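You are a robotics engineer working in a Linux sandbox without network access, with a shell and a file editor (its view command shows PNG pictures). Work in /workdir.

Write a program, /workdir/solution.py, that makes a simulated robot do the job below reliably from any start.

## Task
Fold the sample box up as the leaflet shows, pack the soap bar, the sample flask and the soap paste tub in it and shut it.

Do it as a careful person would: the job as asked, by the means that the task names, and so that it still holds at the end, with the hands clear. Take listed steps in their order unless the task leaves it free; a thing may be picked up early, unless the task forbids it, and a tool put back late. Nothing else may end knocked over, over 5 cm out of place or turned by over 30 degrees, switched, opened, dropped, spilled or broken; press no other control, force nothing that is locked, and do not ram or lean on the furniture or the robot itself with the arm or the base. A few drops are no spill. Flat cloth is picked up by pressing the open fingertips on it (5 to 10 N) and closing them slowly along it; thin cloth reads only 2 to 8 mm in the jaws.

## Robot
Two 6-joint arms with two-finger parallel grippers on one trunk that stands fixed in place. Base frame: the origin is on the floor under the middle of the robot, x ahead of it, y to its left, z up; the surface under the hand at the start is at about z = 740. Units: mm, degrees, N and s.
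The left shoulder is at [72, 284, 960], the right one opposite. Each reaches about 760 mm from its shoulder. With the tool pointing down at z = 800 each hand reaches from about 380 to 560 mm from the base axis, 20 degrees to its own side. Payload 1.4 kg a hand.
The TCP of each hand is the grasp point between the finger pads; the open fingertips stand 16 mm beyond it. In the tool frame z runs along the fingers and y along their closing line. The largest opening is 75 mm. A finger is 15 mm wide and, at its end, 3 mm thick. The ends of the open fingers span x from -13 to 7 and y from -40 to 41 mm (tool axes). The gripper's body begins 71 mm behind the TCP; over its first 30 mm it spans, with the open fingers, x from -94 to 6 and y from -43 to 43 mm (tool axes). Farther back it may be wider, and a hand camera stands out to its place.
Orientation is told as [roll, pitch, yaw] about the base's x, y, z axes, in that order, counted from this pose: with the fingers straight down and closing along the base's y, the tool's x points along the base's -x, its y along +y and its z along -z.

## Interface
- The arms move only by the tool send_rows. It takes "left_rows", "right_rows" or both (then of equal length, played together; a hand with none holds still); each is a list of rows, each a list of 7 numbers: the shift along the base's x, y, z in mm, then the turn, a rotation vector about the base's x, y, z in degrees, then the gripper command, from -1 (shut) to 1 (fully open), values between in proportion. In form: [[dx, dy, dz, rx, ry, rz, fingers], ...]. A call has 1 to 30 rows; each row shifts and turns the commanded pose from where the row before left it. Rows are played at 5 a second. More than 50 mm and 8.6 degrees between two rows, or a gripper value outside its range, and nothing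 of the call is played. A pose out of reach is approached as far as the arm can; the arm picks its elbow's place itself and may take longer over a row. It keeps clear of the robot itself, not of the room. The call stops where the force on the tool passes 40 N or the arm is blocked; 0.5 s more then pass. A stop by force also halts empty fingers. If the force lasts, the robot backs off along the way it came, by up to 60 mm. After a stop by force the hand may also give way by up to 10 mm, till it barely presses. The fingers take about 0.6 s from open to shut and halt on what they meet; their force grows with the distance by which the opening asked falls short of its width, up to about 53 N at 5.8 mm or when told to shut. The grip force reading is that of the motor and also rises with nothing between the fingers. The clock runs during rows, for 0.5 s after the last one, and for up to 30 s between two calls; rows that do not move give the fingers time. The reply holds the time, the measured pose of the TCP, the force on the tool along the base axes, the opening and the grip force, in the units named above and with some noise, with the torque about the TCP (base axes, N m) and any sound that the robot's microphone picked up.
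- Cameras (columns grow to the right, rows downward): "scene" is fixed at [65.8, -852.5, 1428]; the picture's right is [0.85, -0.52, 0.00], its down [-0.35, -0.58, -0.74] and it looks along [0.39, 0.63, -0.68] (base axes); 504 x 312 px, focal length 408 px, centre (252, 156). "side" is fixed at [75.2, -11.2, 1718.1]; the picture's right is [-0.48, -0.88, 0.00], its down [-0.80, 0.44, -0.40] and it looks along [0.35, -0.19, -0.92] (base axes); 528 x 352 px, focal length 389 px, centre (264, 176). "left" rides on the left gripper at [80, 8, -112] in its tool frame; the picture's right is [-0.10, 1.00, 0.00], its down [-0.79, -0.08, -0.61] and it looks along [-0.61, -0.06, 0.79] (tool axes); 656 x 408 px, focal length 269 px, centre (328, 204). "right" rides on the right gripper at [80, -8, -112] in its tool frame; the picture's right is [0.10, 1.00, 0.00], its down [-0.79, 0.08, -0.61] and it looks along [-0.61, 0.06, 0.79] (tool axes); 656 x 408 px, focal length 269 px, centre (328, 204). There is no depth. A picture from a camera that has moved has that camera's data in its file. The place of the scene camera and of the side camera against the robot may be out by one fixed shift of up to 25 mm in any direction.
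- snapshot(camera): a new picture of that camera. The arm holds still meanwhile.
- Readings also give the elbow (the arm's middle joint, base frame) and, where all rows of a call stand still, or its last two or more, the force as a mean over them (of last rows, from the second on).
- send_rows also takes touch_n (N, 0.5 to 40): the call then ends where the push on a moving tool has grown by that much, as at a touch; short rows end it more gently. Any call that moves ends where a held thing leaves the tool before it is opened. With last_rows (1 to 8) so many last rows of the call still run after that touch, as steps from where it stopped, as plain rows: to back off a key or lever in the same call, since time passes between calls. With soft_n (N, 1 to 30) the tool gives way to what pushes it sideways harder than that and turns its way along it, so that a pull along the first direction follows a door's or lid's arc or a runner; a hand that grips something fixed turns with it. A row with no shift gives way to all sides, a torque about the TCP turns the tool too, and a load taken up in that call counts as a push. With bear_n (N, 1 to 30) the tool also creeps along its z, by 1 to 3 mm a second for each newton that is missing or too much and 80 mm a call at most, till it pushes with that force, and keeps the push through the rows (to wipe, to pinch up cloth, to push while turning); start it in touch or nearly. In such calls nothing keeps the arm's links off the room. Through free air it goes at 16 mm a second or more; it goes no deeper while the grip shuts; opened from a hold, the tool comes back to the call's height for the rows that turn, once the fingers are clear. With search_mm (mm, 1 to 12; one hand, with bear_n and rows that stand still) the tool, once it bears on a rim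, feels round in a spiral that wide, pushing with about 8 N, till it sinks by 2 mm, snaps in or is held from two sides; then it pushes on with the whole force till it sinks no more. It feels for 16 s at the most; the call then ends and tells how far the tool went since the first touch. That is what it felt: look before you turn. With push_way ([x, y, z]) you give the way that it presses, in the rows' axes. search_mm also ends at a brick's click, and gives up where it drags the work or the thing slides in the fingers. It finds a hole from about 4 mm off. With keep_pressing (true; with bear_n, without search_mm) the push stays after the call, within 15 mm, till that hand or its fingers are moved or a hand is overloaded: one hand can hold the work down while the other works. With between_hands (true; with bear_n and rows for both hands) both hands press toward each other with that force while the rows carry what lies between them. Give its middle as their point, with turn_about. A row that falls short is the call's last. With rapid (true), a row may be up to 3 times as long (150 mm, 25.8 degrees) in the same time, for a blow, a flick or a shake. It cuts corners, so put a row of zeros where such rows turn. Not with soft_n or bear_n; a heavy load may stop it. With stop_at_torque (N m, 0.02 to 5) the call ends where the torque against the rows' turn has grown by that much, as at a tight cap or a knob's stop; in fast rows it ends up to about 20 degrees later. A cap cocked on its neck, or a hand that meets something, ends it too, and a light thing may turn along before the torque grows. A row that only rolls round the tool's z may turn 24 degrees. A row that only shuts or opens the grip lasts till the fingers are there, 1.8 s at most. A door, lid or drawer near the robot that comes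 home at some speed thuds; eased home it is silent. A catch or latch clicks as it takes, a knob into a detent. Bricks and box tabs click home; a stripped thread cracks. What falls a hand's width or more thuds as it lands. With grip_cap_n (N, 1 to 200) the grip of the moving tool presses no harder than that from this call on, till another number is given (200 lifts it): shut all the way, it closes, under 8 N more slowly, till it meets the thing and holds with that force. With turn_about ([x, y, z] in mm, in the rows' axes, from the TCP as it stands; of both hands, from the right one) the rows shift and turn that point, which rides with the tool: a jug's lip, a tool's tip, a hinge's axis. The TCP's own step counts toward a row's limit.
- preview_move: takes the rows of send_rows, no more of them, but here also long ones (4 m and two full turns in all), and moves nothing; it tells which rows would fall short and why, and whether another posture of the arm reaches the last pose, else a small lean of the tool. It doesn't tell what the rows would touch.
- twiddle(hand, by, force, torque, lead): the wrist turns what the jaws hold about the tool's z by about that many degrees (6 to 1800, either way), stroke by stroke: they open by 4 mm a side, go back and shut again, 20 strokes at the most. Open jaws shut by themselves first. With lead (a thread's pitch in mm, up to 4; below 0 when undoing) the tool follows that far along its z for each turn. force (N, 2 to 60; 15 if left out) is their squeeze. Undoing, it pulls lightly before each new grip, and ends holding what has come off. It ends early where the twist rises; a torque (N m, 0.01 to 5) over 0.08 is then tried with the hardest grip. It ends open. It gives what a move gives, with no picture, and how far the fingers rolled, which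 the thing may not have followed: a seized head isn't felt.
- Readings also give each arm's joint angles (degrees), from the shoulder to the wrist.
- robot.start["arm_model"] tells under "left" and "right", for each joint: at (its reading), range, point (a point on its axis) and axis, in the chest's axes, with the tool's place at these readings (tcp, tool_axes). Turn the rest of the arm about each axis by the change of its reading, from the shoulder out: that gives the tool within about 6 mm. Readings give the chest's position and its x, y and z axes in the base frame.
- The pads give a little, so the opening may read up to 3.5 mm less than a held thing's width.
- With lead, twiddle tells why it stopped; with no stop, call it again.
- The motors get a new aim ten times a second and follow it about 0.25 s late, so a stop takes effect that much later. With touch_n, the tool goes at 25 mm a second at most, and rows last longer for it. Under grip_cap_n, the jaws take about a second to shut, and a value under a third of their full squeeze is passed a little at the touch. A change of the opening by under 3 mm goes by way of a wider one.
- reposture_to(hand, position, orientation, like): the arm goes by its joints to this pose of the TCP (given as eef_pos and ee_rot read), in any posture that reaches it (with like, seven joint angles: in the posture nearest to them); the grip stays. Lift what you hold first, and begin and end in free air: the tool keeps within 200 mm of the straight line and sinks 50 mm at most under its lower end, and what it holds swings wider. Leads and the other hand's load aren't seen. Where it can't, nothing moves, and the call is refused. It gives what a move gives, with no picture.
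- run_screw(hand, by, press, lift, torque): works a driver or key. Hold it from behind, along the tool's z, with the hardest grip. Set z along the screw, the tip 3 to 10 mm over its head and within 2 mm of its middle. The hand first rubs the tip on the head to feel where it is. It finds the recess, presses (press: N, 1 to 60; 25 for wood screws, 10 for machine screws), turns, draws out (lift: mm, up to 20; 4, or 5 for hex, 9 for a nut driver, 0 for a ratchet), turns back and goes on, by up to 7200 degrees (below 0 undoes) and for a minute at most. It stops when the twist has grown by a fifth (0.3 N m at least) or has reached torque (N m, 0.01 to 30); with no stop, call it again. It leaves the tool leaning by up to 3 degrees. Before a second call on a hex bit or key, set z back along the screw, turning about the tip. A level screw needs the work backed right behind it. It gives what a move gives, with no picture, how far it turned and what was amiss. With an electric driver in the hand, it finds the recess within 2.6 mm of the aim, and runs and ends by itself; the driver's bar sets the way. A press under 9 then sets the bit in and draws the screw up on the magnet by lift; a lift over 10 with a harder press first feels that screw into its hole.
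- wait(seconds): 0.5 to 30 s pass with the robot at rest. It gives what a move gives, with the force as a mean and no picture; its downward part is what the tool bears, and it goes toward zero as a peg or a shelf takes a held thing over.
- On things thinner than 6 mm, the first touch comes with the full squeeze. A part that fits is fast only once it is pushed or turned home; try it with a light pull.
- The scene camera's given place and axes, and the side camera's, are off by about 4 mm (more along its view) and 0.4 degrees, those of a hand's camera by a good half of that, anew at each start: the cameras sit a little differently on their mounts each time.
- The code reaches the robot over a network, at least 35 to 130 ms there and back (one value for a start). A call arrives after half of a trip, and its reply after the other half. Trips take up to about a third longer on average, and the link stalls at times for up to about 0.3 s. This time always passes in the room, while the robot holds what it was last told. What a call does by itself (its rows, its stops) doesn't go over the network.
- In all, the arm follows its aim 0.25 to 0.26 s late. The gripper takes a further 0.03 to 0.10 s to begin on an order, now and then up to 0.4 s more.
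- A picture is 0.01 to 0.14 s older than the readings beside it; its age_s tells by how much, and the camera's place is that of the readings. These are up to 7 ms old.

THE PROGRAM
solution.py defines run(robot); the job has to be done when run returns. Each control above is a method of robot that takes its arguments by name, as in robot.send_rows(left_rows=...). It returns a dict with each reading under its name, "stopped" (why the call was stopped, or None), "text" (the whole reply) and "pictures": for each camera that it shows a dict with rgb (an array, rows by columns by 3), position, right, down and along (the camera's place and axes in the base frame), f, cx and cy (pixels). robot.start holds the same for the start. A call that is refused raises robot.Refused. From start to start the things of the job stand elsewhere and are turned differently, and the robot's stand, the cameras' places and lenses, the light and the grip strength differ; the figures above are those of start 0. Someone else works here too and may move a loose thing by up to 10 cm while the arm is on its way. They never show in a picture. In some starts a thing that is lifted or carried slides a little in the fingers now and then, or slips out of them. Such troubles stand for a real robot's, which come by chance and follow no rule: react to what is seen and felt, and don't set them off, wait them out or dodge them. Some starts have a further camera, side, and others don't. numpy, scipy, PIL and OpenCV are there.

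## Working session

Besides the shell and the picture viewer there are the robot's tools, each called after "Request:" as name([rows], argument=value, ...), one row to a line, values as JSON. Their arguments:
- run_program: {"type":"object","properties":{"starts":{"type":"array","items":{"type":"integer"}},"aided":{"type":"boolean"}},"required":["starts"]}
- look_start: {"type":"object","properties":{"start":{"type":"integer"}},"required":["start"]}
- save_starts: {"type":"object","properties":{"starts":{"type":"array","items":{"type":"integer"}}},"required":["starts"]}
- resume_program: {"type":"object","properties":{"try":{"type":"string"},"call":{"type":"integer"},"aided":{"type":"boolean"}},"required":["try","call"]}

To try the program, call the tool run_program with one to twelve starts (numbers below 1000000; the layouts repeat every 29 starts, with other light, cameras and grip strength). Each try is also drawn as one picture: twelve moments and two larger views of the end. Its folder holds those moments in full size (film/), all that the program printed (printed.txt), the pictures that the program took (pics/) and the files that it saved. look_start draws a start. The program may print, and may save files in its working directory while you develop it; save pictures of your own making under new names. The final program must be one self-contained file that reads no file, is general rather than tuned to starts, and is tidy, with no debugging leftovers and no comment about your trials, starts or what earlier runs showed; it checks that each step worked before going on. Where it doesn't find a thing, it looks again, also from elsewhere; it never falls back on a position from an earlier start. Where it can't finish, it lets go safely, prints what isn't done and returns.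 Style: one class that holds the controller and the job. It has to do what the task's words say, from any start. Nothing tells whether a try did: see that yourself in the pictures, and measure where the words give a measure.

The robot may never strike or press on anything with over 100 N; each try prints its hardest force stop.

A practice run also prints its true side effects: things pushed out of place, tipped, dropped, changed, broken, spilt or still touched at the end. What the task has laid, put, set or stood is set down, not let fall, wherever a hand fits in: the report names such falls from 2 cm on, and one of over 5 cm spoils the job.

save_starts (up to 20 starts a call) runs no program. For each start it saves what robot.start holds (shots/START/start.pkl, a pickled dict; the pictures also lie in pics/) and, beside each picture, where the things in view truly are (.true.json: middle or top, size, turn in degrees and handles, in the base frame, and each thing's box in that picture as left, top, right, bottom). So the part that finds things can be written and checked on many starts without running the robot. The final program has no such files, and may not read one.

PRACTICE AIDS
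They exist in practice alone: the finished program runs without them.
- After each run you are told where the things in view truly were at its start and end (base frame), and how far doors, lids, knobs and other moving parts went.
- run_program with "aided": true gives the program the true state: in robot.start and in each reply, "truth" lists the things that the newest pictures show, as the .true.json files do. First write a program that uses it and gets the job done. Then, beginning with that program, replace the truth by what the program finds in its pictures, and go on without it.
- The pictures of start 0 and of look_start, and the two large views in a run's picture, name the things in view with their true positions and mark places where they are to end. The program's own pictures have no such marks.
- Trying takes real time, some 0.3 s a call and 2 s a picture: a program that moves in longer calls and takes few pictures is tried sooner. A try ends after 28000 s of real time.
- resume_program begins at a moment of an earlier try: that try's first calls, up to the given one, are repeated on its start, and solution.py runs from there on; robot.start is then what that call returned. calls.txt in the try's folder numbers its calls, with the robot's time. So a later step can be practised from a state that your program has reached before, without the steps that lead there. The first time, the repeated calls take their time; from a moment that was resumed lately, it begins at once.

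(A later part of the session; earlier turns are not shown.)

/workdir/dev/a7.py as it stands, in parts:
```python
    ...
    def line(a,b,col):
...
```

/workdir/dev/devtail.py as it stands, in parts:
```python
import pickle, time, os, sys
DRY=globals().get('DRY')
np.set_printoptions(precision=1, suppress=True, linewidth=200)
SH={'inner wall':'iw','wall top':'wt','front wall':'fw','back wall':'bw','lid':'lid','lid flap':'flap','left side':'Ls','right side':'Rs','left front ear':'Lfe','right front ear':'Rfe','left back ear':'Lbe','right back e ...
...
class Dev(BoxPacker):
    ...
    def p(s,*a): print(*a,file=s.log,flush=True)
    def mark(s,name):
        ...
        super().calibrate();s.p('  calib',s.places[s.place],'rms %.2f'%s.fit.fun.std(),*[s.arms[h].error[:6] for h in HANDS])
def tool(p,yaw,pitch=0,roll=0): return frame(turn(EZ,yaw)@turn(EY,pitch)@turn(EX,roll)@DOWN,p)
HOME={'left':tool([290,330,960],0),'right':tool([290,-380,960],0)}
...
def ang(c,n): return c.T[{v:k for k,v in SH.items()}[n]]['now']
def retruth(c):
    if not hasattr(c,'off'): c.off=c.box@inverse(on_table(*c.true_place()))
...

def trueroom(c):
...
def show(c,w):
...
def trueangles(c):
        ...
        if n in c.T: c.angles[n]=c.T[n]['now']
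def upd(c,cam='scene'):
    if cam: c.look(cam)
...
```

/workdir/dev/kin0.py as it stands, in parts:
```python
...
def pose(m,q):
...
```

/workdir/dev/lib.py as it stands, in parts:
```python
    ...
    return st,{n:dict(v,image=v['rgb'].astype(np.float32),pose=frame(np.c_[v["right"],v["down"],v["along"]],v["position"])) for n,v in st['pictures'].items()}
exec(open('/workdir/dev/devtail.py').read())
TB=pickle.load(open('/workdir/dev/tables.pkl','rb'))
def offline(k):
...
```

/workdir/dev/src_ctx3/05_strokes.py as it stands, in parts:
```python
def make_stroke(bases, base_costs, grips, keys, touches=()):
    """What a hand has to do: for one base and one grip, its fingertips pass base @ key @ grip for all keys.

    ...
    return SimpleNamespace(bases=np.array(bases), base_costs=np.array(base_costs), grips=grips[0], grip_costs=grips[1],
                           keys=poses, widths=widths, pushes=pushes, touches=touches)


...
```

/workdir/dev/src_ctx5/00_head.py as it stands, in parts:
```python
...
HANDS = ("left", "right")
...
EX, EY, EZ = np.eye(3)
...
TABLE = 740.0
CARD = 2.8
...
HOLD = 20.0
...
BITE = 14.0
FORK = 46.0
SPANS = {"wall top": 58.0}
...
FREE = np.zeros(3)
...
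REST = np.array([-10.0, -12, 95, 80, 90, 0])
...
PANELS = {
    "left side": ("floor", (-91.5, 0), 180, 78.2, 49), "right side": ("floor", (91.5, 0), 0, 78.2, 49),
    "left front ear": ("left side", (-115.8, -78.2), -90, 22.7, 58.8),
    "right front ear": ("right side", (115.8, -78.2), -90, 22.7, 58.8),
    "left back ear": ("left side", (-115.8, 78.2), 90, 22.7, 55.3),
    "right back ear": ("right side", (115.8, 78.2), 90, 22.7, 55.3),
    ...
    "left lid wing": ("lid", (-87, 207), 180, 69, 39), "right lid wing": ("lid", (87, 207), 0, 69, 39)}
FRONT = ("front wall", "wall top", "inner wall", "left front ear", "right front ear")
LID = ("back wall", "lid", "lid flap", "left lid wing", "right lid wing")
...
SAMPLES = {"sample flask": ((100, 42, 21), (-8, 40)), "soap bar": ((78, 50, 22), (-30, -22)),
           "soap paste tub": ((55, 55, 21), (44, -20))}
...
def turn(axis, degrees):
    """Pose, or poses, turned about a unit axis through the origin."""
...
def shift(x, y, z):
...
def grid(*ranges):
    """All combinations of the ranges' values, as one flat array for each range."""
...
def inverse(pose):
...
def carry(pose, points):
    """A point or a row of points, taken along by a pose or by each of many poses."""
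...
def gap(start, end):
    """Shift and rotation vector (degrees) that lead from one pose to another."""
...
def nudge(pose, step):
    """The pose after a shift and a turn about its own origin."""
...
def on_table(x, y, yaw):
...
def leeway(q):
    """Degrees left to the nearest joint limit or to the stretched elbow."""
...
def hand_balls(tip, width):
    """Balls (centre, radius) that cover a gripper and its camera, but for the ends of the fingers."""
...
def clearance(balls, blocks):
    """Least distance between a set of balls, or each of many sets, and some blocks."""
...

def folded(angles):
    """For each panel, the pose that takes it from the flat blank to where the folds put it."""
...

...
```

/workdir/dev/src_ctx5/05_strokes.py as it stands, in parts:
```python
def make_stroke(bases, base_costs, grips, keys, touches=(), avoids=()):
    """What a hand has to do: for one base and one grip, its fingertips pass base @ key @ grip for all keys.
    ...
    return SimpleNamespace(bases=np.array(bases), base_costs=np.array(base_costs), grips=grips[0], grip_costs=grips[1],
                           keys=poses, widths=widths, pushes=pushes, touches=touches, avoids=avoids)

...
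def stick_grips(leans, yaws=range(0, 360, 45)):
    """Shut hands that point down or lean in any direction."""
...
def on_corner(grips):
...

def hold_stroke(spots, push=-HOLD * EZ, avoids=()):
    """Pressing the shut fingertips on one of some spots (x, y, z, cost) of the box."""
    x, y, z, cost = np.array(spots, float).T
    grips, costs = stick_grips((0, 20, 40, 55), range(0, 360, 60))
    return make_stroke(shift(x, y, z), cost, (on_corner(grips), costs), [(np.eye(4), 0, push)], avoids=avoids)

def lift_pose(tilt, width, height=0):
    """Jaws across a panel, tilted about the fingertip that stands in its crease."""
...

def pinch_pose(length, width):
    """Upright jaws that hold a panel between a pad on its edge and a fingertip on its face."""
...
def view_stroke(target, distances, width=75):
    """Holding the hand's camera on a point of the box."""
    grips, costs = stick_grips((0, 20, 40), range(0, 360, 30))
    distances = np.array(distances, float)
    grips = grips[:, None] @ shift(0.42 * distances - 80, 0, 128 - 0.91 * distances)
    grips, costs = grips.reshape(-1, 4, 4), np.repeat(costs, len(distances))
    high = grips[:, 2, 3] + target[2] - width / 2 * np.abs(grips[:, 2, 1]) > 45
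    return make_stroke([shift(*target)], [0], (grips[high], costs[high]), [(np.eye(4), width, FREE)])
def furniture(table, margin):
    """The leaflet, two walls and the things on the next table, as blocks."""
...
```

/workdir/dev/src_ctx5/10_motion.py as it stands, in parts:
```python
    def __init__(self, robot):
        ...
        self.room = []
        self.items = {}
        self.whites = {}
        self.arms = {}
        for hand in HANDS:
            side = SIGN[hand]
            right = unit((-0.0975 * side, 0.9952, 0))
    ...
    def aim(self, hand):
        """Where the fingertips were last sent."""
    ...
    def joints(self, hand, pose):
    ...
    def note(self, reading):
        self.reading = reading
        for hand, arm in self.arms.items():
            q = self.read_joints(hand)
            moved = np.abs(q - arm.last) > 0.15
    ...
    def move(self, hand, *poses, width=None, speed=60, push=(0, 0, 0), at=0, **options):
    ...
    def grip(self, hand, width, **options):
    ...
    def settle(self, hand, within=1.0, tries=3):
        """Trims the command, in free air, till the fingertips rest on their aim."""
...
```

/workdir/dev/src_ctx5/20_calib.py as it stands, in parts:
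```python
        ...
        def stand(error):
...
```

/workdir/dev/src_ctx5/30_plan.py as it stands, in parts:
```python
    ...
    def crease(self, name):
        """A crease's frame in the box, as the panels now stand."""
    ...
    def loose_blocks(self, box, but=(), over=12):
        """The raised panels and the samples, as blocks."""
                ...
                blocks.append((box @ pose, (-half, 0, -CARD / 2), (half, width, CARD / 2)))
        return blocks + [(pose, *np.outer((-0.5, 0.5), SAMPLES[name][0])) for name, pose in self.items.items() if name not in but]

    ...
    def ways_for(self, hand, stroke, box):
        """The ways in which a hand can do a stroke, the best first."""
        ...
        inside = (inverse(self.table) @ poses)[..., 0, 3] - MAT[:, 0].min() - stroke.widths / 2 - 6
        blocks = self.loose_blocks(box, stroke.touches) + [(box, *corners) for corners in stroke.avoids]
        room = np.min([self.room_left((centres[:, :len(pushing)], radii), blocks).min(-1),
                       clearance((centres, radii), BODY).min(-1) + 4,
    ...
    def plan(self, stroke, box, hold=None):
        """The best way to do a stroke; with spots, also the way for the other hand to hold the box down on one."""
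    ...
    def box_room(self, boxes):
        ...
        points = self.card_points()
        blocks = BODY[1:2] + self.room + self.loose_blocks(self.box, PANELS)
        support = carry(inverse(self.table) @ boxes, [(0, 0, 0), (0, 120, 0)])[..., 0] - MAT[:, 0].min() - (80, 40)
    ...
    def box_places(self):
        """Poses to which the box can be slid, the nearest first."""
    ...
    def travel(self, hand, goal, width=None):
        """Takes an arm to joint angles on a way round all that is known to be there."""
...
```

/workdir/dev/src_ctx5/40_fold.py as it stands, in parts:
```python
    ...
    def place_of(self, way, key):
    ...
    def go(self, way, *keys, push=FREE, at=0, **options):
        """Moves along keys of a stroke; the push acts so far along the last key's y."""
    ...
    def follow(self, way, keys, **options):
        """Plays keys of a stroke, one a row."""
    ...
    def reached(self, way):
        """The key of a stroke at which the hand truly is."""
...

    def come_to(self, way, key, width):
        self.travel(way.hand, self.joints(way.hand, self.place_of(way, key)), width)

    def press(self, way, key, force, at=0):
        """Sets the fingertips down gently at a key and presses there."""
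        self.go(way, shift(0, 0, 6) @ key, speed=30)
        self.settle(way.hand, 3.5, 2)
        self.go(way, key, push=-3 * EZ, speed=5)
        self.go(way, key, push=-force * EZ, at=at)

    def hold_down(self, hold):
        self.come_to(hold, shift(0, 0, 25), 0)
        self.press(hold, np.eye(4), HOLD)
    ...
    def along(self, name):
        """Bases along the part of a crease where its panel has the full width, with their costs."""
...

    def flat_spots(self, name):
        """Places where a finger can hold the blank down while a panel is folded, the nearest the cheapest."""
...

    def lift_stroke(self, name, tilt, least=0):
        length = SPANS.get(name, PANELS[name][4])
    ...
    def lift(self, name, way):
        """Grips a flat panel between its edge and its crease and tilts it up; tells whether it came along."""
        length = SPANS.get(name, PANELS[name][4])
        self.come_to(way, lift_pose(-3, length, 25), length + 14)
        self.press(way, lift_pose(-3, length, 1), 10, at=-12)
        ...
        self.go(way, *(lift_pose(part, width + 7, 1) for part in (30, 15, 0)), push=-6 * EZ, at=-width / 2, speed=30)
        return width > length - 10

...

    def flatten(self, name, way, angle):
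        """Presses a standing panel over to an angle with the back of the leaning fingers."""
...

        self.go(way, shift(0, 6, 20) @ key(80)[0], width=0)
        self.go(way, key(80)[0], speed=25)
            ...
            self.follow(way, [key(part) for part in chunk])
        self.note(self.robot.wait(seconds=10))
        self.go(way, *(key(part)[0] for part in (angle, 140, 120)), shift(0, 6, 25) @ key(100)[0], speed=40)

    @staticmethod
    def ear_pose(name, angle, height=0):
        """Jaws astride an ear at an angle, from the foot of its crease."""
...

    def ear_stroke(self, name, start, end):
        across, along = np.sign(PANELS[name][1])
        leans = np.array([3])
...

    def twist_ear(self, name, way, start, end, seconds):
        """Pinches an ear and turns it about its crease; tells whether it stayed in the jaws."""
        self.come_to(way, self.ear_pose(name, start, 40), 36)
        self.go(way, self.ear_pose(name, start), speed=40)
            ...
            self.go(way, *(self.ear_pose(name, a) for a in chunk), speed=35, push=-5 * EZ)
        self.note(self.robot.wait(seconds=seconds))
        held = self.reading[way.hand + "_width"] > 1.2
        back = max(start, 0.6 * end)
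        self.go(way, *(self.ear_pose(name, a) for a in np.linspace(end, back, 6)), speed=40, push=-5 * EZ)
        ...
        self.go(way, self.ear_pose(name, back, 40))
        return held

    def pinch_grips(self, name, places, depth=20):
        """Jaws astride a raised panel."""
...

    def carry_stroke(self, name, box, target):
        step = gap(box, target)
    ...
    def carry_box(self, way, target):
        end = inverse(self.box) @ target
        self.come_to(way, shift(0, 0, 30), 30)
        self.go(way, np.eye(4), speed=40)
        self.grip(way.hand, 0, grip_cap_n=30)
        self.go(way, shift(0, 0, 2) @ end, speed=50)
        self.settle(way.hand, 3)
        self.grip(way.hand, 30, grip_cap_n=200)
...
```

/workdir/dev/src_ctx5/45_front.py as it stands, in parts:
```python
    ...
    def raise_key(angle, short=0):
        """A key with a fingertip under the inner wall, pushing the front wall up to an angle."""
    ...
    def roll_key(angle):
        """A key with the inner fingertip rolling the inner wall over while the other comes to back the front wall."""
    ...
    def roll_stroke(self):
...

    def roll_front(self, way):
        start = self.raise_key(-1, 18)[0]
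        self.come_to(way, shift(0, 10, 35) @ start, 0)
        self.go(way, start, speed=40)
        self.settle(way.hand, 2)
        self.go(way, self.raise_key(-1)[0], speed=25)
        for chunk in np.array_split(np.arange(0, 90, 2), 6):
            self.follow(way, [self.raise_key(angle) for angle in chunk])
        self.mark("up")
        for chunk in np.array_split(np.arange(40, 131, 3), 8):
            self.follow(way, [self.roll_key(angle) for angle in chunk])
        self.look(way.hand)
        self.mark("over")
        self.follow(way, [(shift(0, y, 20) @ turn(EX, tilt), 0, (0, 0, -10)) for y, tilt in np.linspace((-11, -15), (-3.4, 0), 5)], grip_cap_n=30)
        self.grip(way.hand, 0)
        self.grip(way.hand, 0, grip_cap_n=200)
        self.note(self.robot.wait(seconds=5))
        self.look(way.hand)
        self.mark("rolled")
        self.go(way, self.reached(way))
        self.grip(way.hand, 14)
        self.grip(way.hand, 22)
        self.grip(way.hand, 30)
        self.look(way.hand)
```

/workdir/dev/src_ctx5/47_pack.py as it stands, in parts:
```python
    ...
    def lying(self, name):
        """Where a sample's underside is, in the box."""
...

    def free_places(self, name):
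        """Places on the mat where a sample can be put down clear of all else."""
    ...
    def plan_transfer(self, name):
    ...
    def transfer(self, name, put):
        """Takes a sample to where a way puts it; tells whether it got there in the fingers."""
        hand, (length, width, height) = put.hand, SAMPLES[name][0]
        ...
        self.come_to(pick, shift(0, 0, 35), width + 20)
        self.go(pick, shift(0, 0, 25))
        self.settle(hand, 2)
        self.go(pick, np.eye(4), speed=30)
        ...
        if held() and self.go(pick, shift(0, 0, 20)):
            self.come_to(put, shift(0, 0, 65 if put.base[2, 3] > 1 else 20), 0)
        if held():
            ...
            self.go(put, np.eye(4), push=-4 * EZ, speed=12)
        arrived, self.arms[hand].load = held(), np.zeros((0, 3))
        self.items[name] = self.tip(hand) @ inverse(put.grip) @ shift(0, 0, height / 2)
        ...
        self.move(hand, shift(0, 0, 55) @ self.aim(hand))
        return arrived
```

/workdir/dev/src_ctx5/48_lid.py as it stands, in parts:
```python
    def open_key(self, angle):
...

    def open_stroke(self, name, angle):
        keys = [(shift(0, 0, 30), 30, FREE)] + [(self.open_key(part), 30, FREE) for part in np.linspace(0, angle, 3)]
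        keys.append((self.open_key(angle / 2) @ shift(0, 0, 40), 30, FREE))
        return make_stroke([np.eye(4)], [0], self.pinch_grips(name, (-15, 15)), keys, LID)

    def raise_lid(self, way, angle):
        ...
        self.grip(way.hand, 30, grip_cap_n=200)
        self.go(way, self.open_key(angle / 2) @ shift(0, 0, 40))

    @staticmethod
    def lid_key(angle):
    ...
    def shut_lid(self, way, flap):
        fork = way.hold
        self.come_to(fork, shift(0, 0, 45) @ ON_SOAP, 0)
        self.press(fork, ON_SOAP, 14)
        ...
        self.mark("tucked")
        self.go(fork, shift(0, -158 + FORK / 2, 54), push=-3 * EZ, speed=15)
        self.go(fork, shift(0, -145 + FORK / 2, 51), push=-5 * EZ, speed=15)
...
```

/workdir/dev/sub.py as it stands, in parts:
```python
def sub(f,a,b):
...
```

```bash
cd /workdir; dev/l "" 067_start18 | cut -c1-120 | head -19; dev/l "" 070_start18 | cut -c1-120 | head -14; dev/k "" 063_start18 | cut -c1-110 | head -50; cat dev/s5.py
```

```text
/workdir/runs/067_start18
198 look scene 
 way right cost 1.76 base [-0. -125.2 1.9] z [0.3 -0. -0.9] x [-0.9 -0. -0.3]
199 540.6 R aim[0 -154 28] e[-2. 3.7 -2.1] F[-6 0 1] w72.6 g0 
200 541.8 R aim[0 -154 10] e[-0.3 4. 2.] F[1 0 2] w72.6 g0 
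201 542.9 R aim[0 -154 10] e[0.7 0.5 1.4] F[-1 -1 2] w72.6 g0 
202 544.9 R aim[0 -154 4] e[-3.3 0.4 -0.] F[-1 2 7] w72.4 g0 fw=0
203 545.9 R aim[0 -154 4] e[-4.1 0.6 -1.4] F[-2 2 13] w72.1 g0 
204 546.9 R aim[0 -154 4] e[-3.9 -0.7 -1.6] F[-2 1 14] w60.6 g2 box(387 115 742 y33 t0)
205 548.3 R aim[0 -154 4] e[-7.5 -0. -5.6] F[-2 -1 27] w60.6 g2 fw=-0
206 553.9 R aim[0 -154 4] e[-7.8 -0.2 -5.7] F[-3 -2 25] w59.2 g15 wt=1
207 557.3 R aim[0 -145 23] e[-4.9 -1.9 -5.8] F[-2 -1 23] w48.3 g10 iw=24 wt=28
209 578.9 R aim[0 -145 23] e[-4.9 -2.8 -4.2] F[0 -2 23] w53.8 g0 iw=13 wt=9
210 581.9 R aim[0 -153 5] e[-3.8 -8.6 -0.1] F[4 0 4] w54.7 g0 
211 583.3 R aim[0 -158 44] e[4.2 -1.8 2.3] F[0 0 -2] w70.1 g0 box(384 120 742 y32 t0) wt=8
212 look right 
213 587.9 R aim[-325 -342 314] e[-2.4 -0. 1.2] F[2 -1 3] w70.1 g0 
214 look scene 
MARK raised call 214
/workdir/runs/070_start18
241 637.5 R aim[-12 -79 6] e[-8.6 -0.2 -2.9] F[4 0 4] w8.4 g56 
242 638.9 R aim[-12 -79 6] e[-8.6 -1.1 -2.2] F[0 0 0] w15.5 g0 wt=70
243 640.9 R aim[-12 -78 32] e[-2.3 0.1 -3.1] F[-1 0 -2] w15.5 g0 
244 641.9 R aim[-12 -78 32] e[-3. -0.3 -2.9] F[0 -1 0] w8.6 g56 iw=111 wt=69
245 642.9 R aim[-12 -79 32] e[-3.5 -0.3 -3.8] F[2 1 0] w8.6 g56 
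246 643.7 R aim[-12 -79 32] e[-3.6 1.7 -3.5] F[-9 -6 7] w8.7 g56 fw=91 iw=110 wt=70
247 644.7 R aim[-12 -80 33] e[-3.8 2.1 -3.9] F[-9 -6 8] w10.5 g56 Ls=89 Rs=89 iw=104 wt=76
248 646.1 R aim[-12 -81 33] e[-3.6 2.1 -4.6] F[-6 -6 7] w12.0 g56 heard: click, click iw=100 wt=81
249 647.2 R aim[-12 -81 33] e[-3.6 2.5 -5.3] F[-6 -8 8] w14.2 g56 iw=99 wt=82
MARK slid call 249
250 648.2 R aim[-12 -81 33] e[-7.9 1.4 -18.4] F[1 -1 3] w30.3 g1 fw=90 wt=81
251 649.8 R aim[-12 -78 77] e[0.7 -5.6 0.5] F[8 2 1] w30.1 g0 wt=80
252 look right 
= left front ear 0 150
95 295.7 R aim[-93 -115 32] e[0. -0.3 -1.] F[-6 0 2] w2.5 g24 Ls=88
96 296.8 R aim[-93 -115 32] e[-0.2 -0.4 -1.8] F[-2 -1 5] w2.5 g25 box(419 93 741 y34 t0)
97 299.6 R aim[-67 -104 34] e[0.2 -0.7 -2.9] F[-6 0 4] w2.5 g24 Lfe=44 box(419 93 742 y34 t0)
98 302.6 R aim[-57 -73 34] e[1.1 0.2 -2.8] F[-5 0 3] w2.5 g24 Lfe=97 Ls=87
99 305.6 R aim[-75 -46 33] e[1.5 1.5 -3.1] F[6 2 3] w2.5 g24 Lfe=149 box(419 93 741 y34 t0)
101 319.5 R aim[-56 -78 34] e[0.7 0. -3.] F[0 0 4] w2.5 g25 Lfe=90 box(419 92 742 y34 t0)
102 320.6 R aim[-56 -78 34] e[0.5 -0.4 -2.] F[1 1 0] w2.5 g24 Lfe=89
103 321.6 R aim[-56 -78 34] e[0.6 -0.4 -1.9] F[2 1 -1] w30.5 g0 Ls=85
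= right front ear 0 65
113 340.1 L aim[93 -115 34] e[1.2 -1.6 8.4] F[2 -4 0] w1.5 g23 Rfe=0 Rs=87 box(417 91 742 y34 t0)
114 341.1 L aim[93 -115 34] e[0.4 -1.6 6.7] F[2 -4 0] w1.5 g23 box(417 92 742 y34 t0)
115 342.9 L aim[81 -113 35] e[-1.2 -1.8 4.7] F[-4 7 4] w1.5 g23 Rfe=19 box(416 92 742 y34 t0)
116 344.7 L aim[68 -106 36] e[-1.4 -3. 4.6] F[-3 7 5] w1.5 g23 Rfe=41 Rs=88
117 346.6 L aim[60 -94 36] e[-1.9 -5.9 3.6] F[2 -4 9] w2.2 g24 Rfe=64 Rs=91
119 359.0 L aim[70 -107 35] e[-4.9 -1.7 2.6] F[4 -6 4] w2.2 g24 Rfe=43 box(415 88 745 y35 t2) bw=-2 fw=2
120 360.1 L aim[70 -107 35] e[-4.1 -4.3 4.3] F[3 -6 -1] w2.2 g24 Rfe=41 box(417 88 744 y35 t2)
121 361.5 L aim[70 -107 35] e[-3.6 -3.9 4.2] F[0 1 -2] w30.2 g0 Rfe=36 Rs=84 box(417 88 742 y35 t0)
=to 8 [-290. 0. -12.]
128 376.3 R aim[-94 0 30] e[-0.7 3. -0.7] F[-2 -1 4] w2.2 g28 Ls=84 box(416 87 741 y35 t0)
129 378.1 R aim[-108 51 32] e[-2.3 1. 0.8] F[-5 -3 0] w2.2 g29 Ls=83 box(379 115 744 y33 t1)
=moved [0.1 -4.1 0. 0. 0. 0.2]
= right front ear 36.4 150
138 395.1 L aim[71 -108 34] e[1. -1.5 -0.4] F[-3 3 2] w2.5 g24 Rfe=37 Rs=87 box(380 115 742 y33 t0)
140 398.5 L aim[58 -90 34] e[0. 0.5 -2.4] F[-5 5 5] w2.5 g24 Rfe=71
141 401.1 L aim[59 -65 34] e[-0.6 1.1 -1.8] F[-3 5 4] w2.5 g24 Rfe=109 Rs=86 box(380 118 742 y33 t0)
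142 403.8 L aim[75 -46 33] e[0.1 1.7 -1.5] F[-3 6 4] w2.5 g24 Rfe=149 box(380 118 743 y33 t1)
144 417.6 L aim[56 -78 34] e[-0.9 1.4 -2.8] F[3 -6 4] w2.5 g24 Rfe=91 Rs=88 box(381 118 742 y32 t0)
145 418.6 L aim[56 -78 34] e[-0.8 0.9 -1.7] F[2 -3 -1] w2.5 g23 Rfe=90
146 419.6 L aim[56 -78 34] e[-0.6 0.7 -1.5] F[2 -3 -1] w30.8 g0 Rfe=89 Rs=84
= right back ear 0 150
153 432.8 L aim[93 115 32] e[-1.5 -1. -0.9] F[1 1 3] w2.8 g24 Rs=86 box(380 117 741 y32 t0)
155 436.7 L aim[67 104 34] e[-0.5 -1.4 -1.1] F[-2 1 4] w2.8 g24 Rbe=44 Rs=87 box(381 115 742 y33 t0)
156 439.8 L aim[57 73 34] e[-1.2 0.2 -1.1] F[2 -2 2] w2.8 g24 Rbe=96 box(381 115 741 y33 t0)
157 442.9 L aim[75 46 33] e[-2.1 0.9 -1.2] F[3 -3 2] w2.8 g24 Rbe=149 box(381 115 742 y33 t0)
159 456.7 L aim[56 78 34] e[-1.6 0.4 -1.] F[-2 3 4] w2.8 g23 Rbe=90 box(381 116 741 y33 t0)
160 457.7 L aim[56 78 34] e[-1.8 1.4 0.3] F[-3 3 -1] w2.8 g23 Rbe=89 box(381 116 742 y33 t0)
161 458.7 L aim[56 78 34] e[-1.5 1.3 0.8] F[-3 2 0] w29.8 g0 Rbe=88 Rs=84
= left back ear 0 65
169 471.7 L aim[-93 115 32] e[3.1 -1.5 -0.1] F[-2 2 1] w2.4 g24 Lbe=0 Ls=87 box(385 118 742 y33 t0)
171 474.3 L aim[-81 113 33] e[1.5 -1.9 -0.3] F[1 0 9] w2.4 g24 Lbe=18
172 476.1 L aim[-68 106 34] e[1.3 -0.3 -1.] F[1 -3 3] w2.4 g24 Lbe=40 box(385 118 742 y33 t1)
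173 477.9 L aim[-60 94 34] e[1.3 0.1 -0.6] F[1 -2 2] w2.4 g24 Lbe=63 box(385 118 742 y33 t0)
175 490.4 L aim[-70 107 34] e[2.1 -2. -0.6] F[0 3 4] w2.4 g24 Lbe=39 Ls=86 box(384 117 742 y33 t0)
176 491.4 L aim[-70 107 34] e[2.2 -1.4 -0.] F[-2 3 2] w2.4 g24 Lbe=38 box(384 117 741 y33 t0)
177 492.4 L aim[-70 107 34] e[2.3 -1.5 0.2] F[0 3 2] w30.2 g0 Lbe=36 Ls=85
= left back ear 35.9 150
185 506.9 L aim[-72 108 34] e[0. -2.1 -0.] F[-1 0 1] w2.2 g24 Lbe=37 Ls=86 box(385 117 742 y33 t0)
186 508.0 L aim[-72 108 34] e[0.9 -1.3 -0.9] F[-2 1 2] w2.2 g24 box(385 117 741 y33 t0)
187 510.3 L aim[-58 90 35] e[-0.2 0.6 -0.9] F[-2 3 2] w2.2 g24 Lbe=69 box(386 117 741 y33 t0)
exec(open('/workdir/dev/lib.py').read())
from multiprocessing import Pool
def f(k):
    c=offline(k);c.angles.update({n:(78 if 'side' in n else 71 if 'ear' in n else 0) for n in PANELS})
    P=list(c.box_places());P=P[::len(P)//40+1];out=[]
    spots=c.flat_spots('front wall');t=time.time()
    for s,sp in ((c.raise_stroke(),spots[spots[:,1]<80]),(c.roll_stroke(),spots[spots[:,1]<80]),(c.roll_stroke(),spots),(c.roll_stroke(),None)):
        W=[c.plan(s,b,sp) for b in P];ok=[(w.cost,i) for i,w in enumerate(W) if w]
        out.append('%2d/%d %s'%(len(ok),len(P),'%.1f %s %s'%(min(ok)[0],W[min(ok)[1]].hand[0],gap(np.eye(4),inverse(c.table)@P[min(ok)[1]])[[0,1,5]].round().astype(int)) if ok else ''))
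    return '%d %d '%(k,TB[k][2])+' | '.join(out)+' %.0fs'%(time.time()-t)
with Pool(2) as p:
    for l in p.imap(f,[18,0,3,4,8,19,28,6,20,2,26,27]): print(l)
```

```bash
cd /workdir; cat > src/60_job.py <<'E'
    # ---- the job

    def prepare(self, stroke, hold=None, limit=2.5):
        """The way to do a stroke, after the box has been slid to where that goes well."""
        way = self.plan(stroke, self.box, hold)
        for _ in range(3):
            if way and way.cost < limit + 0.7 or max(self.angles[name] for name in SIDES) < 60:
                break
            least, target = way.cost - 0.7 if way else 99, None
            for count, box in enumerate(self.box_places()):
                there = self.plan(stroke, box, hold)
                if there and there.cost < least and self.carry_way(box, box):
                    least, target = there.cost, box
                if least < limit + count / 100:
                    break
            if target is None:
                break
            self.slide_box(target)
            way, limit = self.plan(stroke, self.box, hold), max(limit, least)
        if not way:
            raise InterruptedError("no arm can get at it")
        return way

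    def fold_panel(self, name):
        angle = 102 if name == "lid flap" else 140
        way = self.prepare(self.lift_stroke(name, angle - 90))
        if self.angles[name] < 15:
            self.lift(name, way)
        else:
            self.straddle(name, way)
        self.pinch_up(name, way, angle)

    def fold_wing(self, name):
        self.overbent[name] = self.overbent.get(name, 148) + 5
        self.flatten(name, self.prepare(self.lift_stroke(name, 50)), self.overbent[name])

    def fold_ear(self, name):
        start = max(self.angles[name], 0)
        for end in (150, 125, 105, 85, 65):
            way = self.plan(self.ear_stroke(name, start, end), self.box)
            if way and way.cost < 3.5 and (end == 150 or rest_angle(end) > start + 20):
                return self.twist_ear(name, way, start, end)
        end = 150 if start > 20 else 85
        self.twist_ear(name, self.prepare(self.ear_stroke(name, start, end)), start, end)

    def crease_front(self):
        way = self.prepare(self.lift_stroke("wall top", 0, 40), limit=1.8)
        self.lift("wall top", way)
        self.go(way, lift_pose(0, 66, 40), width=70)

    def fold_front(self):
        way = self.prepare(self.roll_stroke(), floor_hold(), 4.5)
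        self.hold_down(way.hold)
        self.roll_front(way)
        self.lock_front(way)

    def fold_back(self):
        stroke = self.open_stroke(65)
        way = self.prepare(stroke, floor_hold(), 3.5)
        self.hold_down(way.hold)
        self.raise_lid(way, 65)

    def pack(self, name):
        self.find_sample(name)
        for margin in (10, 2, -8):
            self.room = furniture(self.table, margin)
            way = self.plan_transfer(name)
            if way:
                return self.transfer(name, way)
        raise InterruptedError("no arm can get at it")

    def shut_box(self):
        self.shut_lid(self.prepare(self.shut_stroke(), self.tuck_stroke(), 4), 104)

    def open_steps(self):
        """The steps that are not yet done, in their order, each as its words, its method and its arguments."""
        angles = self.angles
        steps = [(f"fold the {name} up", angles[name] < 76, self.fold_panel, name) for name in SIDES]
        steps += [(f"fold the {name} in", angles[name] < 80, self.fold_ear, name) for name in EARS]
        steps += [("crease the wall top", not self.locked and angles["wall top"] < 5, self.crease_front),
                  ("roll the front wall over", not self.locked, self.fold_front)]
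        for name in WINGS:
            steps += [(f"fold the {name} up", angles[name] < 72, self.fold_panel, name),
                      (f"fold the {name} in", angles[name] < 87 or name not in self.overbent, self.fold_wing, name)]
        steps += [("fold the lid flap in", angles["lid flap"] < 42, self.fold_panel, "lid flap"),
                  ("fold the back wall up", angles["back wall"] < 18, self.fold_back)]
        steps += [(f"pack the {name}", not self.is_packed(name), self.pack, name) for name in SAMPLES]
        steps.append(("shut the lid", angles["back wall"] + angles["lid"] < 172, self.shut_box))
        steps = [(words, *action) for words, needed, *action in steps if needed]
        if angles["left side"] < 15 > angles["right side"]:
            ways = [self.plan(self.lift_stroke(name, 50), self.box) for name in SIDES]
            if ways[1] and (not ways[0] or ways[1].cost < ways[0].cost):
                steps[:2] = steps[1::-1]
        return steps

    def withdraw(self):
        """Lets go and takes both hands away."""
        for hand, arm in self.arms.items():
            if arm.push.any():
                self.move(hand)
            if self.reading[hand + "_width"] > arm.width + 1.5:
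                self.grip(hand, self.reading[hand + "_width"] + 14, grip_cap_n=200)
        for hand in sorted(HANDS, key=lambda hand: -self.aim(hand)[2, 3]):
            height = self.aim(hand)[2, 3] - TABLE
            if height < 30:
                self.move(hand, self.aim(hand) @ shift(0, 0, height - 40))
            self.travel(hand, REST)
        self.room = furniture(self.table, 10)

    def work(self):
        self.survey()
        self.observe()
        tries = {}
        while steps := self.open_steps():
            words, method, *arguments = steps[0]
            tries[words] = tries.get(words, 0) + 1
            if tries[words] > 6:
                print("Not done:", "; ".join(step[0] for step in steps))
                return
            self.attempt(words, method, arguments)
        print("The box is folded, packed and shut.")

    def attempt(self, words, method, arguments):
        try:
            method(*arguments)
        except (InterruptedError, self.robot.Refused) as trouble:
            print(f"Could not {words}: {trouble}")
        self.withdraw()
        self.observe()

E
cat > src/25_track.py <<'E'
    def view_from_above(self, target, distances):
        """Takes whichever hand sees it best over a point of the box, and gives that hand."""
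        ways = [way for hand in HANDS for way in self.ways_for(hand, view_stroke(target, distances), self.box)]
        way = min(ways, key=lambda way: way.cost)
        self.travel(way.hand, way.q[0], 75)
        return way.hand

    def observe(self):
        """Finds where the box is and how its panels stand."""
        self.track_box(self.look("scene"))
        hand = self.view_from_above((0, 60, 20), (260, 320))
        self.track_box(self.look(hand))
        self.travel(hand, REST)

    def track_box(self, view):
        return True

    def find_sample(self, name):
        hand = self.view_from_above(self.lying(name)[:3, 3], (220, 300))
        self.track_sample(name, self.look(hand))
        self.travel(hand, REST)

    def track_sample(self, name, view):
        return True

E
cat > tmp/e.py <<'E'
exec(open('dev/sub.py').read())
sub('00','FRONT = (','''SIDES, EARS, WINGS = (tuple(name for name in PANELS if kind in name) for kind in ("side", "ear", "wing"))
FRONT = (''')
sub('00','def folded(','''def rest_angle(bend):
    """The angle to which a crease springs back after it was bent so far."""
    return 0.6 * bend - 1


def folded(''')
sub('05','''def hold_stroke(spots, push=-HOLD * EZ, avoids=()):
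    """Pressing the shut fingertips on one of some spots (x, y, z, cost) of the box."""
    x, y, z, cost = np.array(spots, float).T
''','''def floor_hold():
    """Pressing the shut fingertips on the floor of the box."""
    x, y = grid((-45, 0, 45), (0, 35))
''')
sub('05','make_stroke(shift(x, y, z), cost, (on_corner(grips), costs), [(np.eye(4), 0, push)], avoids=avoids)','make_stroke(shift(x, y, CARD), (x / 100) ** 2, (on_corner(grips), costs), [(np.eye(4), 0, -HOLD * EZ)])')
sub('05',', touches=(), avoids=()):',', touches=()):');sub('05',', touches=touches, avoids=avoids)',', touches=touches)')
sub('05','''    grips, costs = grips.reshape(-1, 4, 4), np.repeat(costs, len(distances))
''','''    grips = grips.reshape(-1, 4, 4)
    costs = 5 * (1 + grips[:, 2, :3] @ (-0.42, 0, 0.91))
''')
sub('05','''    grips, costs = stick_grips((0, 20, 40), range(0, 360, 30))
    distances''','''    grips, _ = stick_grips((0, 20, 40), range(0, 360, 30))
    distances''')
sub('30','''        blocks = self.loose_blocks(box, stroke.touches) + [(box, *corners) for corners in stroke.avoids]
''','''        blocks = self.loose_blocks(box, stroke.touches)
''')
sub('30','''        return blocks + [(pose, *np.outer((-0.5, 0.5), SAMPLES[name][0])) for name, pose in self.items.items() if name not in but]''',
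'''        for name, pose in self.items.items():
            if name not in but:
                blocks.append((box @ inverse(self.box) @ pose if self.is_inside(name) else pose, *np.outer((-0.5, 0.5), SAMPLES[name][0])))
        return blocks''')
sub('30','self.loose_blocks(self.box, PANELS)','self.loose_blocks(self.box, (*PANELS, *filter(self.is_inside, self.items)))')
sub('40','''    def come_to(self, way, key, width):
        self.travel(way.hand, self.joints(way.hand, self.place_of(way, key)), width)
''','''    def come_to(self, way, key, width):
        if not self.travel(way.hand, self.joints(way.hand, self.place_of(way, key)), width):
            raise InterruptedError("the arm was stopped on its way")

    def approach(self, way, key, width):
        """Comes to a stroke's first key and takes a last look at the box from there."""
        self.come_to(way, key, width)
        before = self.box
        if not self.track_box(self.look(way.hand)) or np.linalg.norm(gap(before @ way.base, self.box @ way.base)) > 15:
            raise InterruptedError("the box is not where it was")
''')
s=open('src/40_fold.py').read()
s=s.replace('self.come_to(way, lift','self.approach(way, lift').replace('self.come_to(way, self.ear','self.approach(way, self.ear').replace('self.come_to(hold,','self.approach(hold,')
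a=s.index('    def flat_spots');b=s.index('    def lift_stroke');s=s[:a]+s[b:]
a=s.index('        return width > length - 10');b=s.index('    def flatten')
s=s[:a]+'''        if width < length - (13 if name in SPANS else 10):
            raise InterruptedError("the card slipped out of the fingers")
        self.angles.update({"wall top": 9, "inner wall": 12} if name in SPANS else {name: 23})

    def straddle(self, name, way):
        """Lowers the jaws over a panel that stands ajar."""
        width = ajar_width(self.angles[name])
        key = pinch_pose(PANELS[name][4], width)
        self.approach(way, shift(0, 0, 35) @ key, width + 22)
        self.go(way, key, speed=30)

    def pinch_up(self, name, way, angle):
        """Shuts the jaws on a panel that stands ajar, which sets it upright, and bends it on to an angle."""
        length = PANELS[name][4]
        widths = np.linspace(min(length - 8, ajar_width(self.angles[name]) + 6), 0, 15)
        keys = [(pinch_pose(length, width), 0, -5 * EZ) for width in widths]
        self.grip(way.hand, 0, grip_cap_n=18)
        self.follow(way, keys, grip_cap_n=35)
        self.check_card(way.hand)
        tilted = turn(EX, np.linspace(0, angle - 90, 5)) @ keys[-1][0]
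        self.go(way, *tilted, push=-6 * EZ, speed=30)
        self.note(self.robot.wait(seconds=15))
        self.angles[name] = rest_angle(angle)
        self.go(way, *tilted[::-1], push=-4 * EZ, speed=40)
        self.grip(way.hand, 30, grip_cap_n=200)
        self.go(way, shift(0, 0, 35) @ tilted[0])

    def check_card(self, hand):
        if not 1 < self.reading[hand + "_width"] < 9:
            raise InterruptedError("the card is not between the fingers")

'''+s[b:]
a=s.index('        self.go(way, shift(0, 6, 20) @ key(80)');b=s.index('    @staticmethod\n    def ear_pose')
s=s[:a]+'''        self.approach(way, shift(0, 6, 25) @ key(80)[0], 0)
        self.go(way, key(80)[0], speed=25)
        self.follow(way, [key(part) for part in range(80, 126, 2)])
        for part in range(126, 176, 2):
            self.follow(way, [key(part)])
            tip = self.reached(way)[:3, 3]
            if np.degrees(np.arctan2(tip[2] + 1.5, tip[1])) > angle:
                break
        self.note(self.robot.wait(seconds=10))
        self.angles[name] = rest_angle(angle)
        self.go(way, *(key(back)[0] for back in (part, 140, 120)), shift(0, 6, 25) @ key(100)[0], speed=40)

'''+s[b:]
a=s.index('    def carry_stroke')
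s=s[:a]+'''    def carry_way(self, box, target):
        """The best way to slide the box from one pose to another by one of its sides."""
        step, ways = gap(box, target), []
        keys = [(shift(0, 0, 30), 30, FREE)] + [(inverse(box) @ nudge(box, part * step), 30, FREE) for part in (0, 0.5, 1)]
        for name in SIDES:
            grips, costs = self.pinch_grips(name, (-45, 0, 45))
            clear = clearance(hand_balls(box @ grips, 30), self.room + self.loose_blocks(box, (name,))) > 6
            if self.angles[name] > 60 and clear.any():
                moving = *PANELS, *filter(self.is_inside, self.items)
                ways.append(self.plan(make_stroke([np.eye(4)], [0], (grips[clear], costs[clear]), keys, moving), box))
        return min(filter(None, ways), key=lambda way: way.cost, default=None)

    def slide_box(self, target):
        """Slides the box to a pose, in several goes where one hand cannot take it all the way."""
        for _ in range(4):
            goals = [nudge(self.box, part * gap(self.box, target)) for part in (1, 0.75, 0.5, 0.25)]
            way, goal = next(((way, goal) for goal in goals if (way := self.carry_way(self.box, goal))), (None, None))
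            if not way:
                return
            end = inverse(self.box) @ goal
            self.approach(way, shift(0, 0, 30), 30)
            self.go(way, np.eye(4), speed=40)
            self.grip(way.hand, 0, grip_cap_n=30)
            self.check_card(way.hand)
            arrived = self.go(way, shift(0, 0, 2) @ end, speed=50)
            self.settle(way.hand, 3)
            self.grip(way.hand, 30, grip_cap_n=200)
            self.move(way.hand, shift(0, 0, 35) @ self.aim(way.hand))
            self.put_box(self.box @ (end if arrived else self.reached(way)))
            self.withdraw()
            self.observe()
            if arrived and goal is goals[0]:
                return

    def put_box(self, pose):
        """Notes a new pose of the box, and so of the samples in it."""
        box = on_table(*pose[:2, 3], np.degrees(np.arctan2(pose[1, 0], pose[0, 0])))
        self.items.update({name: box @ inverse(self.box) @ self.items[name] for name in self.items if self.is_inside(name)})
        self.box = box

'''
open('src/40_fold.py','w').write(s)
sub('40','''start, end, seconds):
        """Pinches an ear and turns it about its crease; tells whether it stayed in the jaws."""''','''start, end):
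        """Pinches an ear and turns it about its crease."""''')
sub('40','''wait(seconds=seconds))
        held = self.reading[way.hand + "_width"] > 1.2
''','''wait(seconds=10))
        self.check_card(way.hand)
        self.angles[name] = rest_angle(end)
''')
sub('40','        return held\n','')
sub('40','tilts it up; tells whether it came along.','tilts it up.')
s=open('src/45_front.py').read();a=s.index('    def roll_front')
open('src/45_front.py','w').write(s[:a]+'''    def roll_front(self, way):
        """Pushes the front wall up, rolls the inner wall over the ears and pinches both together."""
        start = self.raise_key(-1, 18)[0]
        self.approach(way, shift(0, 10, 35) @ start, 0)
        self.go(way, start, speed=40)
        self.settle(way.hand, 2)
        self.go(way, self.raise_key(-1)[0], speed=25)
        for chunk in np.array_split(np.arange(0, 90, 2), 3):
            self.follow(way, [self.raise_key(angle) for angle in chunk])
        for chunk in np.array_split(np.arange(40, 131, 3), 6):
            self.follow(way, [self.roll_key(angle) for angle in chunk])
        keys = [(shift(0, y, 20) @ turn(EX, tilt), 0, -10 * EZ) for y, tilt in np.linspace((-11, -15), (-3.4, 0), 5)]
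        self.follow(way, keys, grip_cap_n=30)
        self.grip(way.hand, 0)
        self.grip(way.hand, 0, grip_cap_n=200)
        self.angles.update(dict.fromkeys(FRONT[:3], 90))

    def lock_front(self, way):
        """Rocks the rolled wall till its tabs click into the floor, and presses it home."""
        self.go(way, self.reached(way))
        for _ in range(3):
            self.grip(way.hand, 15)
            self.go(way, shift(0, -3, 30), speed=20)
            self.grip(way.hand, 0)
            for tilt in (0, 8, 16, 24):
                self.go(way, shift(0, -3, 38) @ turn(EX, tilt) @ shift(0, 0, -8), push=-8 * EZ)
            self.go(way, shift(0, -3, 30))
            if self.clicks > 1:
                break
        self.grip(way.hand, 30)
        self.go(way, shift(0, -3, 75))
        self.grip(way.hand, 0)
        self.press(way, shift(0, -4.5, 50), 18)
        self.go(way)
        self.go(way, shift(0, -3, 80))
        self.locked = self.clicks > 1

''')
sub('10','        self.items = {}\n','        self.items = {}\n        self.overbent = {}\n        self.clicks = 0\n        self.locked = False\n')
sub('10','''        self.reading = reading
        for hand''','''        self.reading = reading
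        self.clicks += sum(line.count("click") for line in reading["text"].splitlines() if "heard" in line)
        for hand''')
sub('48','def open_stroke(self, name, angle):','def open_stroke(self, angle):')
sub('48','''        return make_stroke([np.eye(4)], [0], self.pinch_grips(name, (-15, 15)), keys, LID)''','''        grips = [np.concatenate(part) for part in zip(*(self.pinch_grips(name, (-15, 15)) for name in WINGS))]
        return make_stroke([np.eye(4)], [0], grips, keys, LID)''')
sub('48','self.come_to(way, shift(0, 0, 30), 30)','self.approach(way, shift(0, 0, 30), 30)')
sub('48','''grip_cap_n=30)
''','''grip_cap_n=30)
        self.check_card(way.hand)
''')
sub('48','''        self.go(way, self.open_key(angle / 2) @ shift(0, 0, 40))
''','''        self.go(way, self.open_key(angle / 2) @ shift(0, 0, 40))
        self.angles["back wall"] = 26
''')
sub('48','self.come_to(fork,','self.approach(fork,')
s=open('src/48_lid.py').read()
s=''.join(l for l in s.splitlines(True) if not any(k in l for k in ('self.mark(','self.look(','self.p(')))
a=s.index('        self.go(fork, shift(0, -158');s=s[:a]+'''        self.go(fork, shift(0, -158 + FORK / 2, 57), push=-2 * EZ, speed=15)
        for force in range(2, 14):
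            self.go(fork, shift(0, -152 + FORK / 2, 52), push=-force * EZ, speed=15)
            if carry(self.reached(fork), FORK / 2 * EY)[2] < 49.5:
                break
        self.note(self.robot.wait(seconds=20))
        self.angles.update({"back wall": 88, "lid": 92, "lid flap": 88})
        self.go(fork)
        self.go(fork, shift(0, -152 + FORK / 2, 95), speed=30)
        self.go(way)
        self.go(way, shift(0, 25, 70) @ stand)

'''
open('src/48_lid.py','w').write(s)
sub('47','''    def free_places(''','''    def is_inside(self, name):
        return name in self.items and np.all(np.abs(self.lying(name)[:2, 3]) < (88, 80))

    def is_packed(self, name):
        """Whether a sample lies in the box, clear of where the wings and the flap come down."""
        if not self.is_inside(name):
            return False
        (length, width, _), pose = SAMPLES[name][0], self.lying(name)
        reach = np.abs(pose[:2, :2]) @ (length / 2, width / 2) if length > width else width / 2
        return np.all(np.abs(pose[:2, 3] - (0, 7)) + reach < (79, 71))

    def free_places(''')
sub('47','''        self.go(pick, shift(0, 0, 25))
''','''        before = pick.base
        if not self.track_sample(name, self.look(hand)) or np.linalg.norm(gap(before, self.lying(name))) > 15:
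            raise InterruptedError("it is not where it was")
        pick.base = self.lying(name)
        self.go(pick, shift(0, 0, 25))
''')
sub('47',"            self.come_to(put, shift(0, 0, 65 if put.base[2, 3] > 1 else 20), 0)","            self.travel(hand, self.joints(hand, self.place_of(put, shift(0, 0, 65 if put.base[2, 3] > 1 else 20))))")
sub('47','; tells whether it got there in the fingers','');sub('47','        return arrived\n','')
sub('47','arrived, self.arms[hand].load = held(), np.zeros((0, 3))','self.arms[hand].load = np.zeros((0, 3))')
s=open('dev/devtail.py').read();a=s.index('def tool(p');b=s.index('def retruth');s=s[:a]+'''    def track_box(s,view):
        if DRY: return True
        if MODE=='truth': retruth(s);trueangles(s);trueroom(s);return True
        return super().track_box(view)
    def track_sample(s,name,view):
        if DRY: return True
        if MODE=='truth': trueroom(s);return True
        return super().track_sample(name,view)
    def prepare(s,*a,**k):
        t=time.process_time();w=super().prepare(*a,**k);show(s,w);return w
    def slide_box(s,t):
        s.p('=to',gap(np.eye(4),inverse(s.table)@t)[[0,1,5]].round());super().slide_box(t)
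    def check_card(s,h):
        if not DRY: super().check_card(h)
    def attempt(s,words,method,arguments):
        s.n=getattr(s,'n',0)+1;s.p('== STEP',s.n,words);t=time.process_time()
        def m(*a):
            try: method(*a)
            except InterruptedError as e: s.p('!! failed',e);raise
        super().attempt(words,m,arguments);s.mark(str(s.n));s.p('cpu %.0f'%(time.process_time()-t))
        if s.n>=globals().get('LAST',99): raise SystemExit
'''+s[b:]
s=s[:s.index('def upd(')].replace("DRY=globals().get('DRY')","DRY=globals().get('DRY');MODE='truth'")
open('dev/devtail.py','w').write(s)
E
python3 tmp/e.py
cat > dev/flow.py <<'E'
# offline planning of the whole flow: python3 dev/flow.py k k k
exec(open('/workdir/dev/lib.py').read())
from multiprocessing import Pool
class Fake(BoxPacker):
    def play(s,tracks,**k):
        for h,t in tracks.items():
            m=min(leeway(q) for q,*_ in t)
            if m<0: s.out.append('LEE%d(%s)'%(m,[f.f_code.co_name for f in (sys._getframe(i) for i in (2,3,4)) if f.f_code.co_name not in('go','move')][0]))
            a=s.arms[h];a.aim,a.width,a.push=t[-1];s.reading[h+'_width']=a.width+(12 if 'lift' in sys._getframe(2).f_code.co_name else 40 if len(a.load) or k.get('grip_cap_n')==40 else 0) if 'lift' not in sys._getframe(3).f_code.co_name else s.reading[h+'_width']
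        return True
    def true_joints(s,h): return s.arms[h].aim
    def note(s,r): pass
    def look(s,c): pass
    def survey(s): pass
    def observe(s): pass
    def find_sample(s,n): pass
    def track_box(s,*v): return True
    def track_sample(s,*v): return True
    def check_card(s,h): pass
    def prepare(s,*a,**k):
        w=super().prepare(*a,**k);s.out.append('%s%.1f'%(w.hand[0],w.cost));return w
    def transfer(s,n,w): s.out.append('%s%.1f'%(w.hand[0],w.cost));super().transfer(n,w)
    def slide_box(s,t):
        s.out.append('>(%d,%d,%d)'%tuple(gap(np.eye(4),inverse(s.table)@t)[[0,1,5]].round()));super().slide_box(t)
    def attempt(s,words,method,arguments):
        s.out.append('| '+(SH.get(arguments[0],arguments[0][-3:]) if arguments else method.__name__))
        try: method(*arguments)
        except InterruptedError as e: s.out.append('FAIL '+str(e));raise
        s.withdraw()
def f(k):
    c=offline(k);c.__class__=Fake;c.out=[];c.clicks=2;c.robot.wait=lambda **k:0;t=time.time()
    try: c.work()
    except InterruptedError: pickle.dump((c.box,c.angles,c.items),open(f'/workdir/tmp/fail{k}.pkl','wb'))
    return '%d (%d) %.0fs '%(k,TB[k][2],time.time()-t)+' '.join(c.out)
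if __name__=='__main__':
  with Pool(2) as p:
    for l in p.imap(f,[int(a) for a in sys.argv[1:]] or range(29)): print(l,flush=True)
E
export OMP_NUM_THREADS=1 OPENBLAS_NUM_THREADS=1; timeout 550 python3 dev/flow.py 18 0 2 8 | grep -v "^The box"
```

```text
multiprocessing.pool.RemoteTraceback: 
"""
Traceback (most recent call last):
  File "/workdir/dev/flow.py", line 32, in f
    try: c.work()
         ~~~~~~^^
  File "src", line 1489, in work
  File "/workdir/dev/flow.py", line 27, in attempt
    try: method(*arguments)
         ~~~~~~^^^^^^^^^^^^
  File "src", line 1400, in fold_panel
  File "src", line 1019, in pinch_up
NameError: name 'ajar_width' is not defined
"""

The above exception was the direct cause of the following exception:

Traceback (most recent call last):
  File "/workdir/dev/flow.py", line 37, in <module>
    for l in p.imap(f,[int(a) for a in sys.argv[1:]] or range(29)): print(l,flush=True)
             ~~~~~~^^^^^^^^^^^^^^^^^^^^^^^^^^^^^^^^^^^^^^^^^^^^^^^
NameError: name 'ajar_width' is not defined
```

```bash
cd /workdir; cat > tmp/e.py <<'E'
exec(open('dev/sub.py').read())
sub('05','def pinch_pose(','''def ajar_width(angle):
    """The opening at which upright jaws hold a panel at an angle."""
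    return 2 + BITE / np.tan(np.radians(np.clip(angle, 15, 90)))


def pinch_pose(''')
E
python3 tmp/e.py; sed -i '1a import os;os.environ["OMP_NUM_THREADS"]=os.environ["OPENBLAS_NUM_THREADS"]="1"' dev/flow.py; timeout 550 python3 dev/flow.py 18 0 2 8 2>&1| grep -v "^The box" | head -20
```

```text
18 (44) 15s | Ls l0.5 | Rs l0.6 | Lfe | Rfe >(-265,-35,0) l1.6 | Rfe >(-290,-35,0) l0.4 | Lbe | Lbe | Rbe | crease_front r1.7 | fold_front >(-290,0,0) r3.4 | Lw >(-265,-105,12) l2.1 | Lw l2.1 | Rw l0.6 | Rw l0.6 | flap >(-240,-105,0) l2.0 | fold_back >(-240,0,0) l4.3 | ask r3.3 | bar r2.1 | tub r2.6 | tub l1.1 | shut_box >(-240,0,-12) l2.9
0 (0) 9s | Rs r0.7 | Ls >(-265,0,12) l2.4 | Lfe | Rfe | Lbe | Rbe | crease_front r1.2 | fold_front r2.8 | Lw >(-240,0,12) l1.4 | Lw l1.4 | Rw l0.5 | Rw l0.5 | flap l0.9 | fold_back >(-290,-35,24) r3.7 | ask r0.1 | bar r3.7 | bar r1.8 | tub r1.1 | shut_box l2.3
2 (90) 5s | Rs l1.2 | Ls >(-290,0,0) l1.7 | Lfe | Lfe | Rfe | Rfe | Lbe >(-290,-35,24) l0.9 | Lbe >(-290,-70,24) l0.3 | Rbe >(-290,-105,12) l2.1 | Rbe >(-315,-140,36) l0.2 | crease_front l2.3 | fold_front FAIL no arm can get at it
8 (44) 3s | Rs l0.8 | Ls >(-290,0,12) l1.4 | Lfe | Rfe | Rfe | Lbe FAIL no arm can get at it
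```

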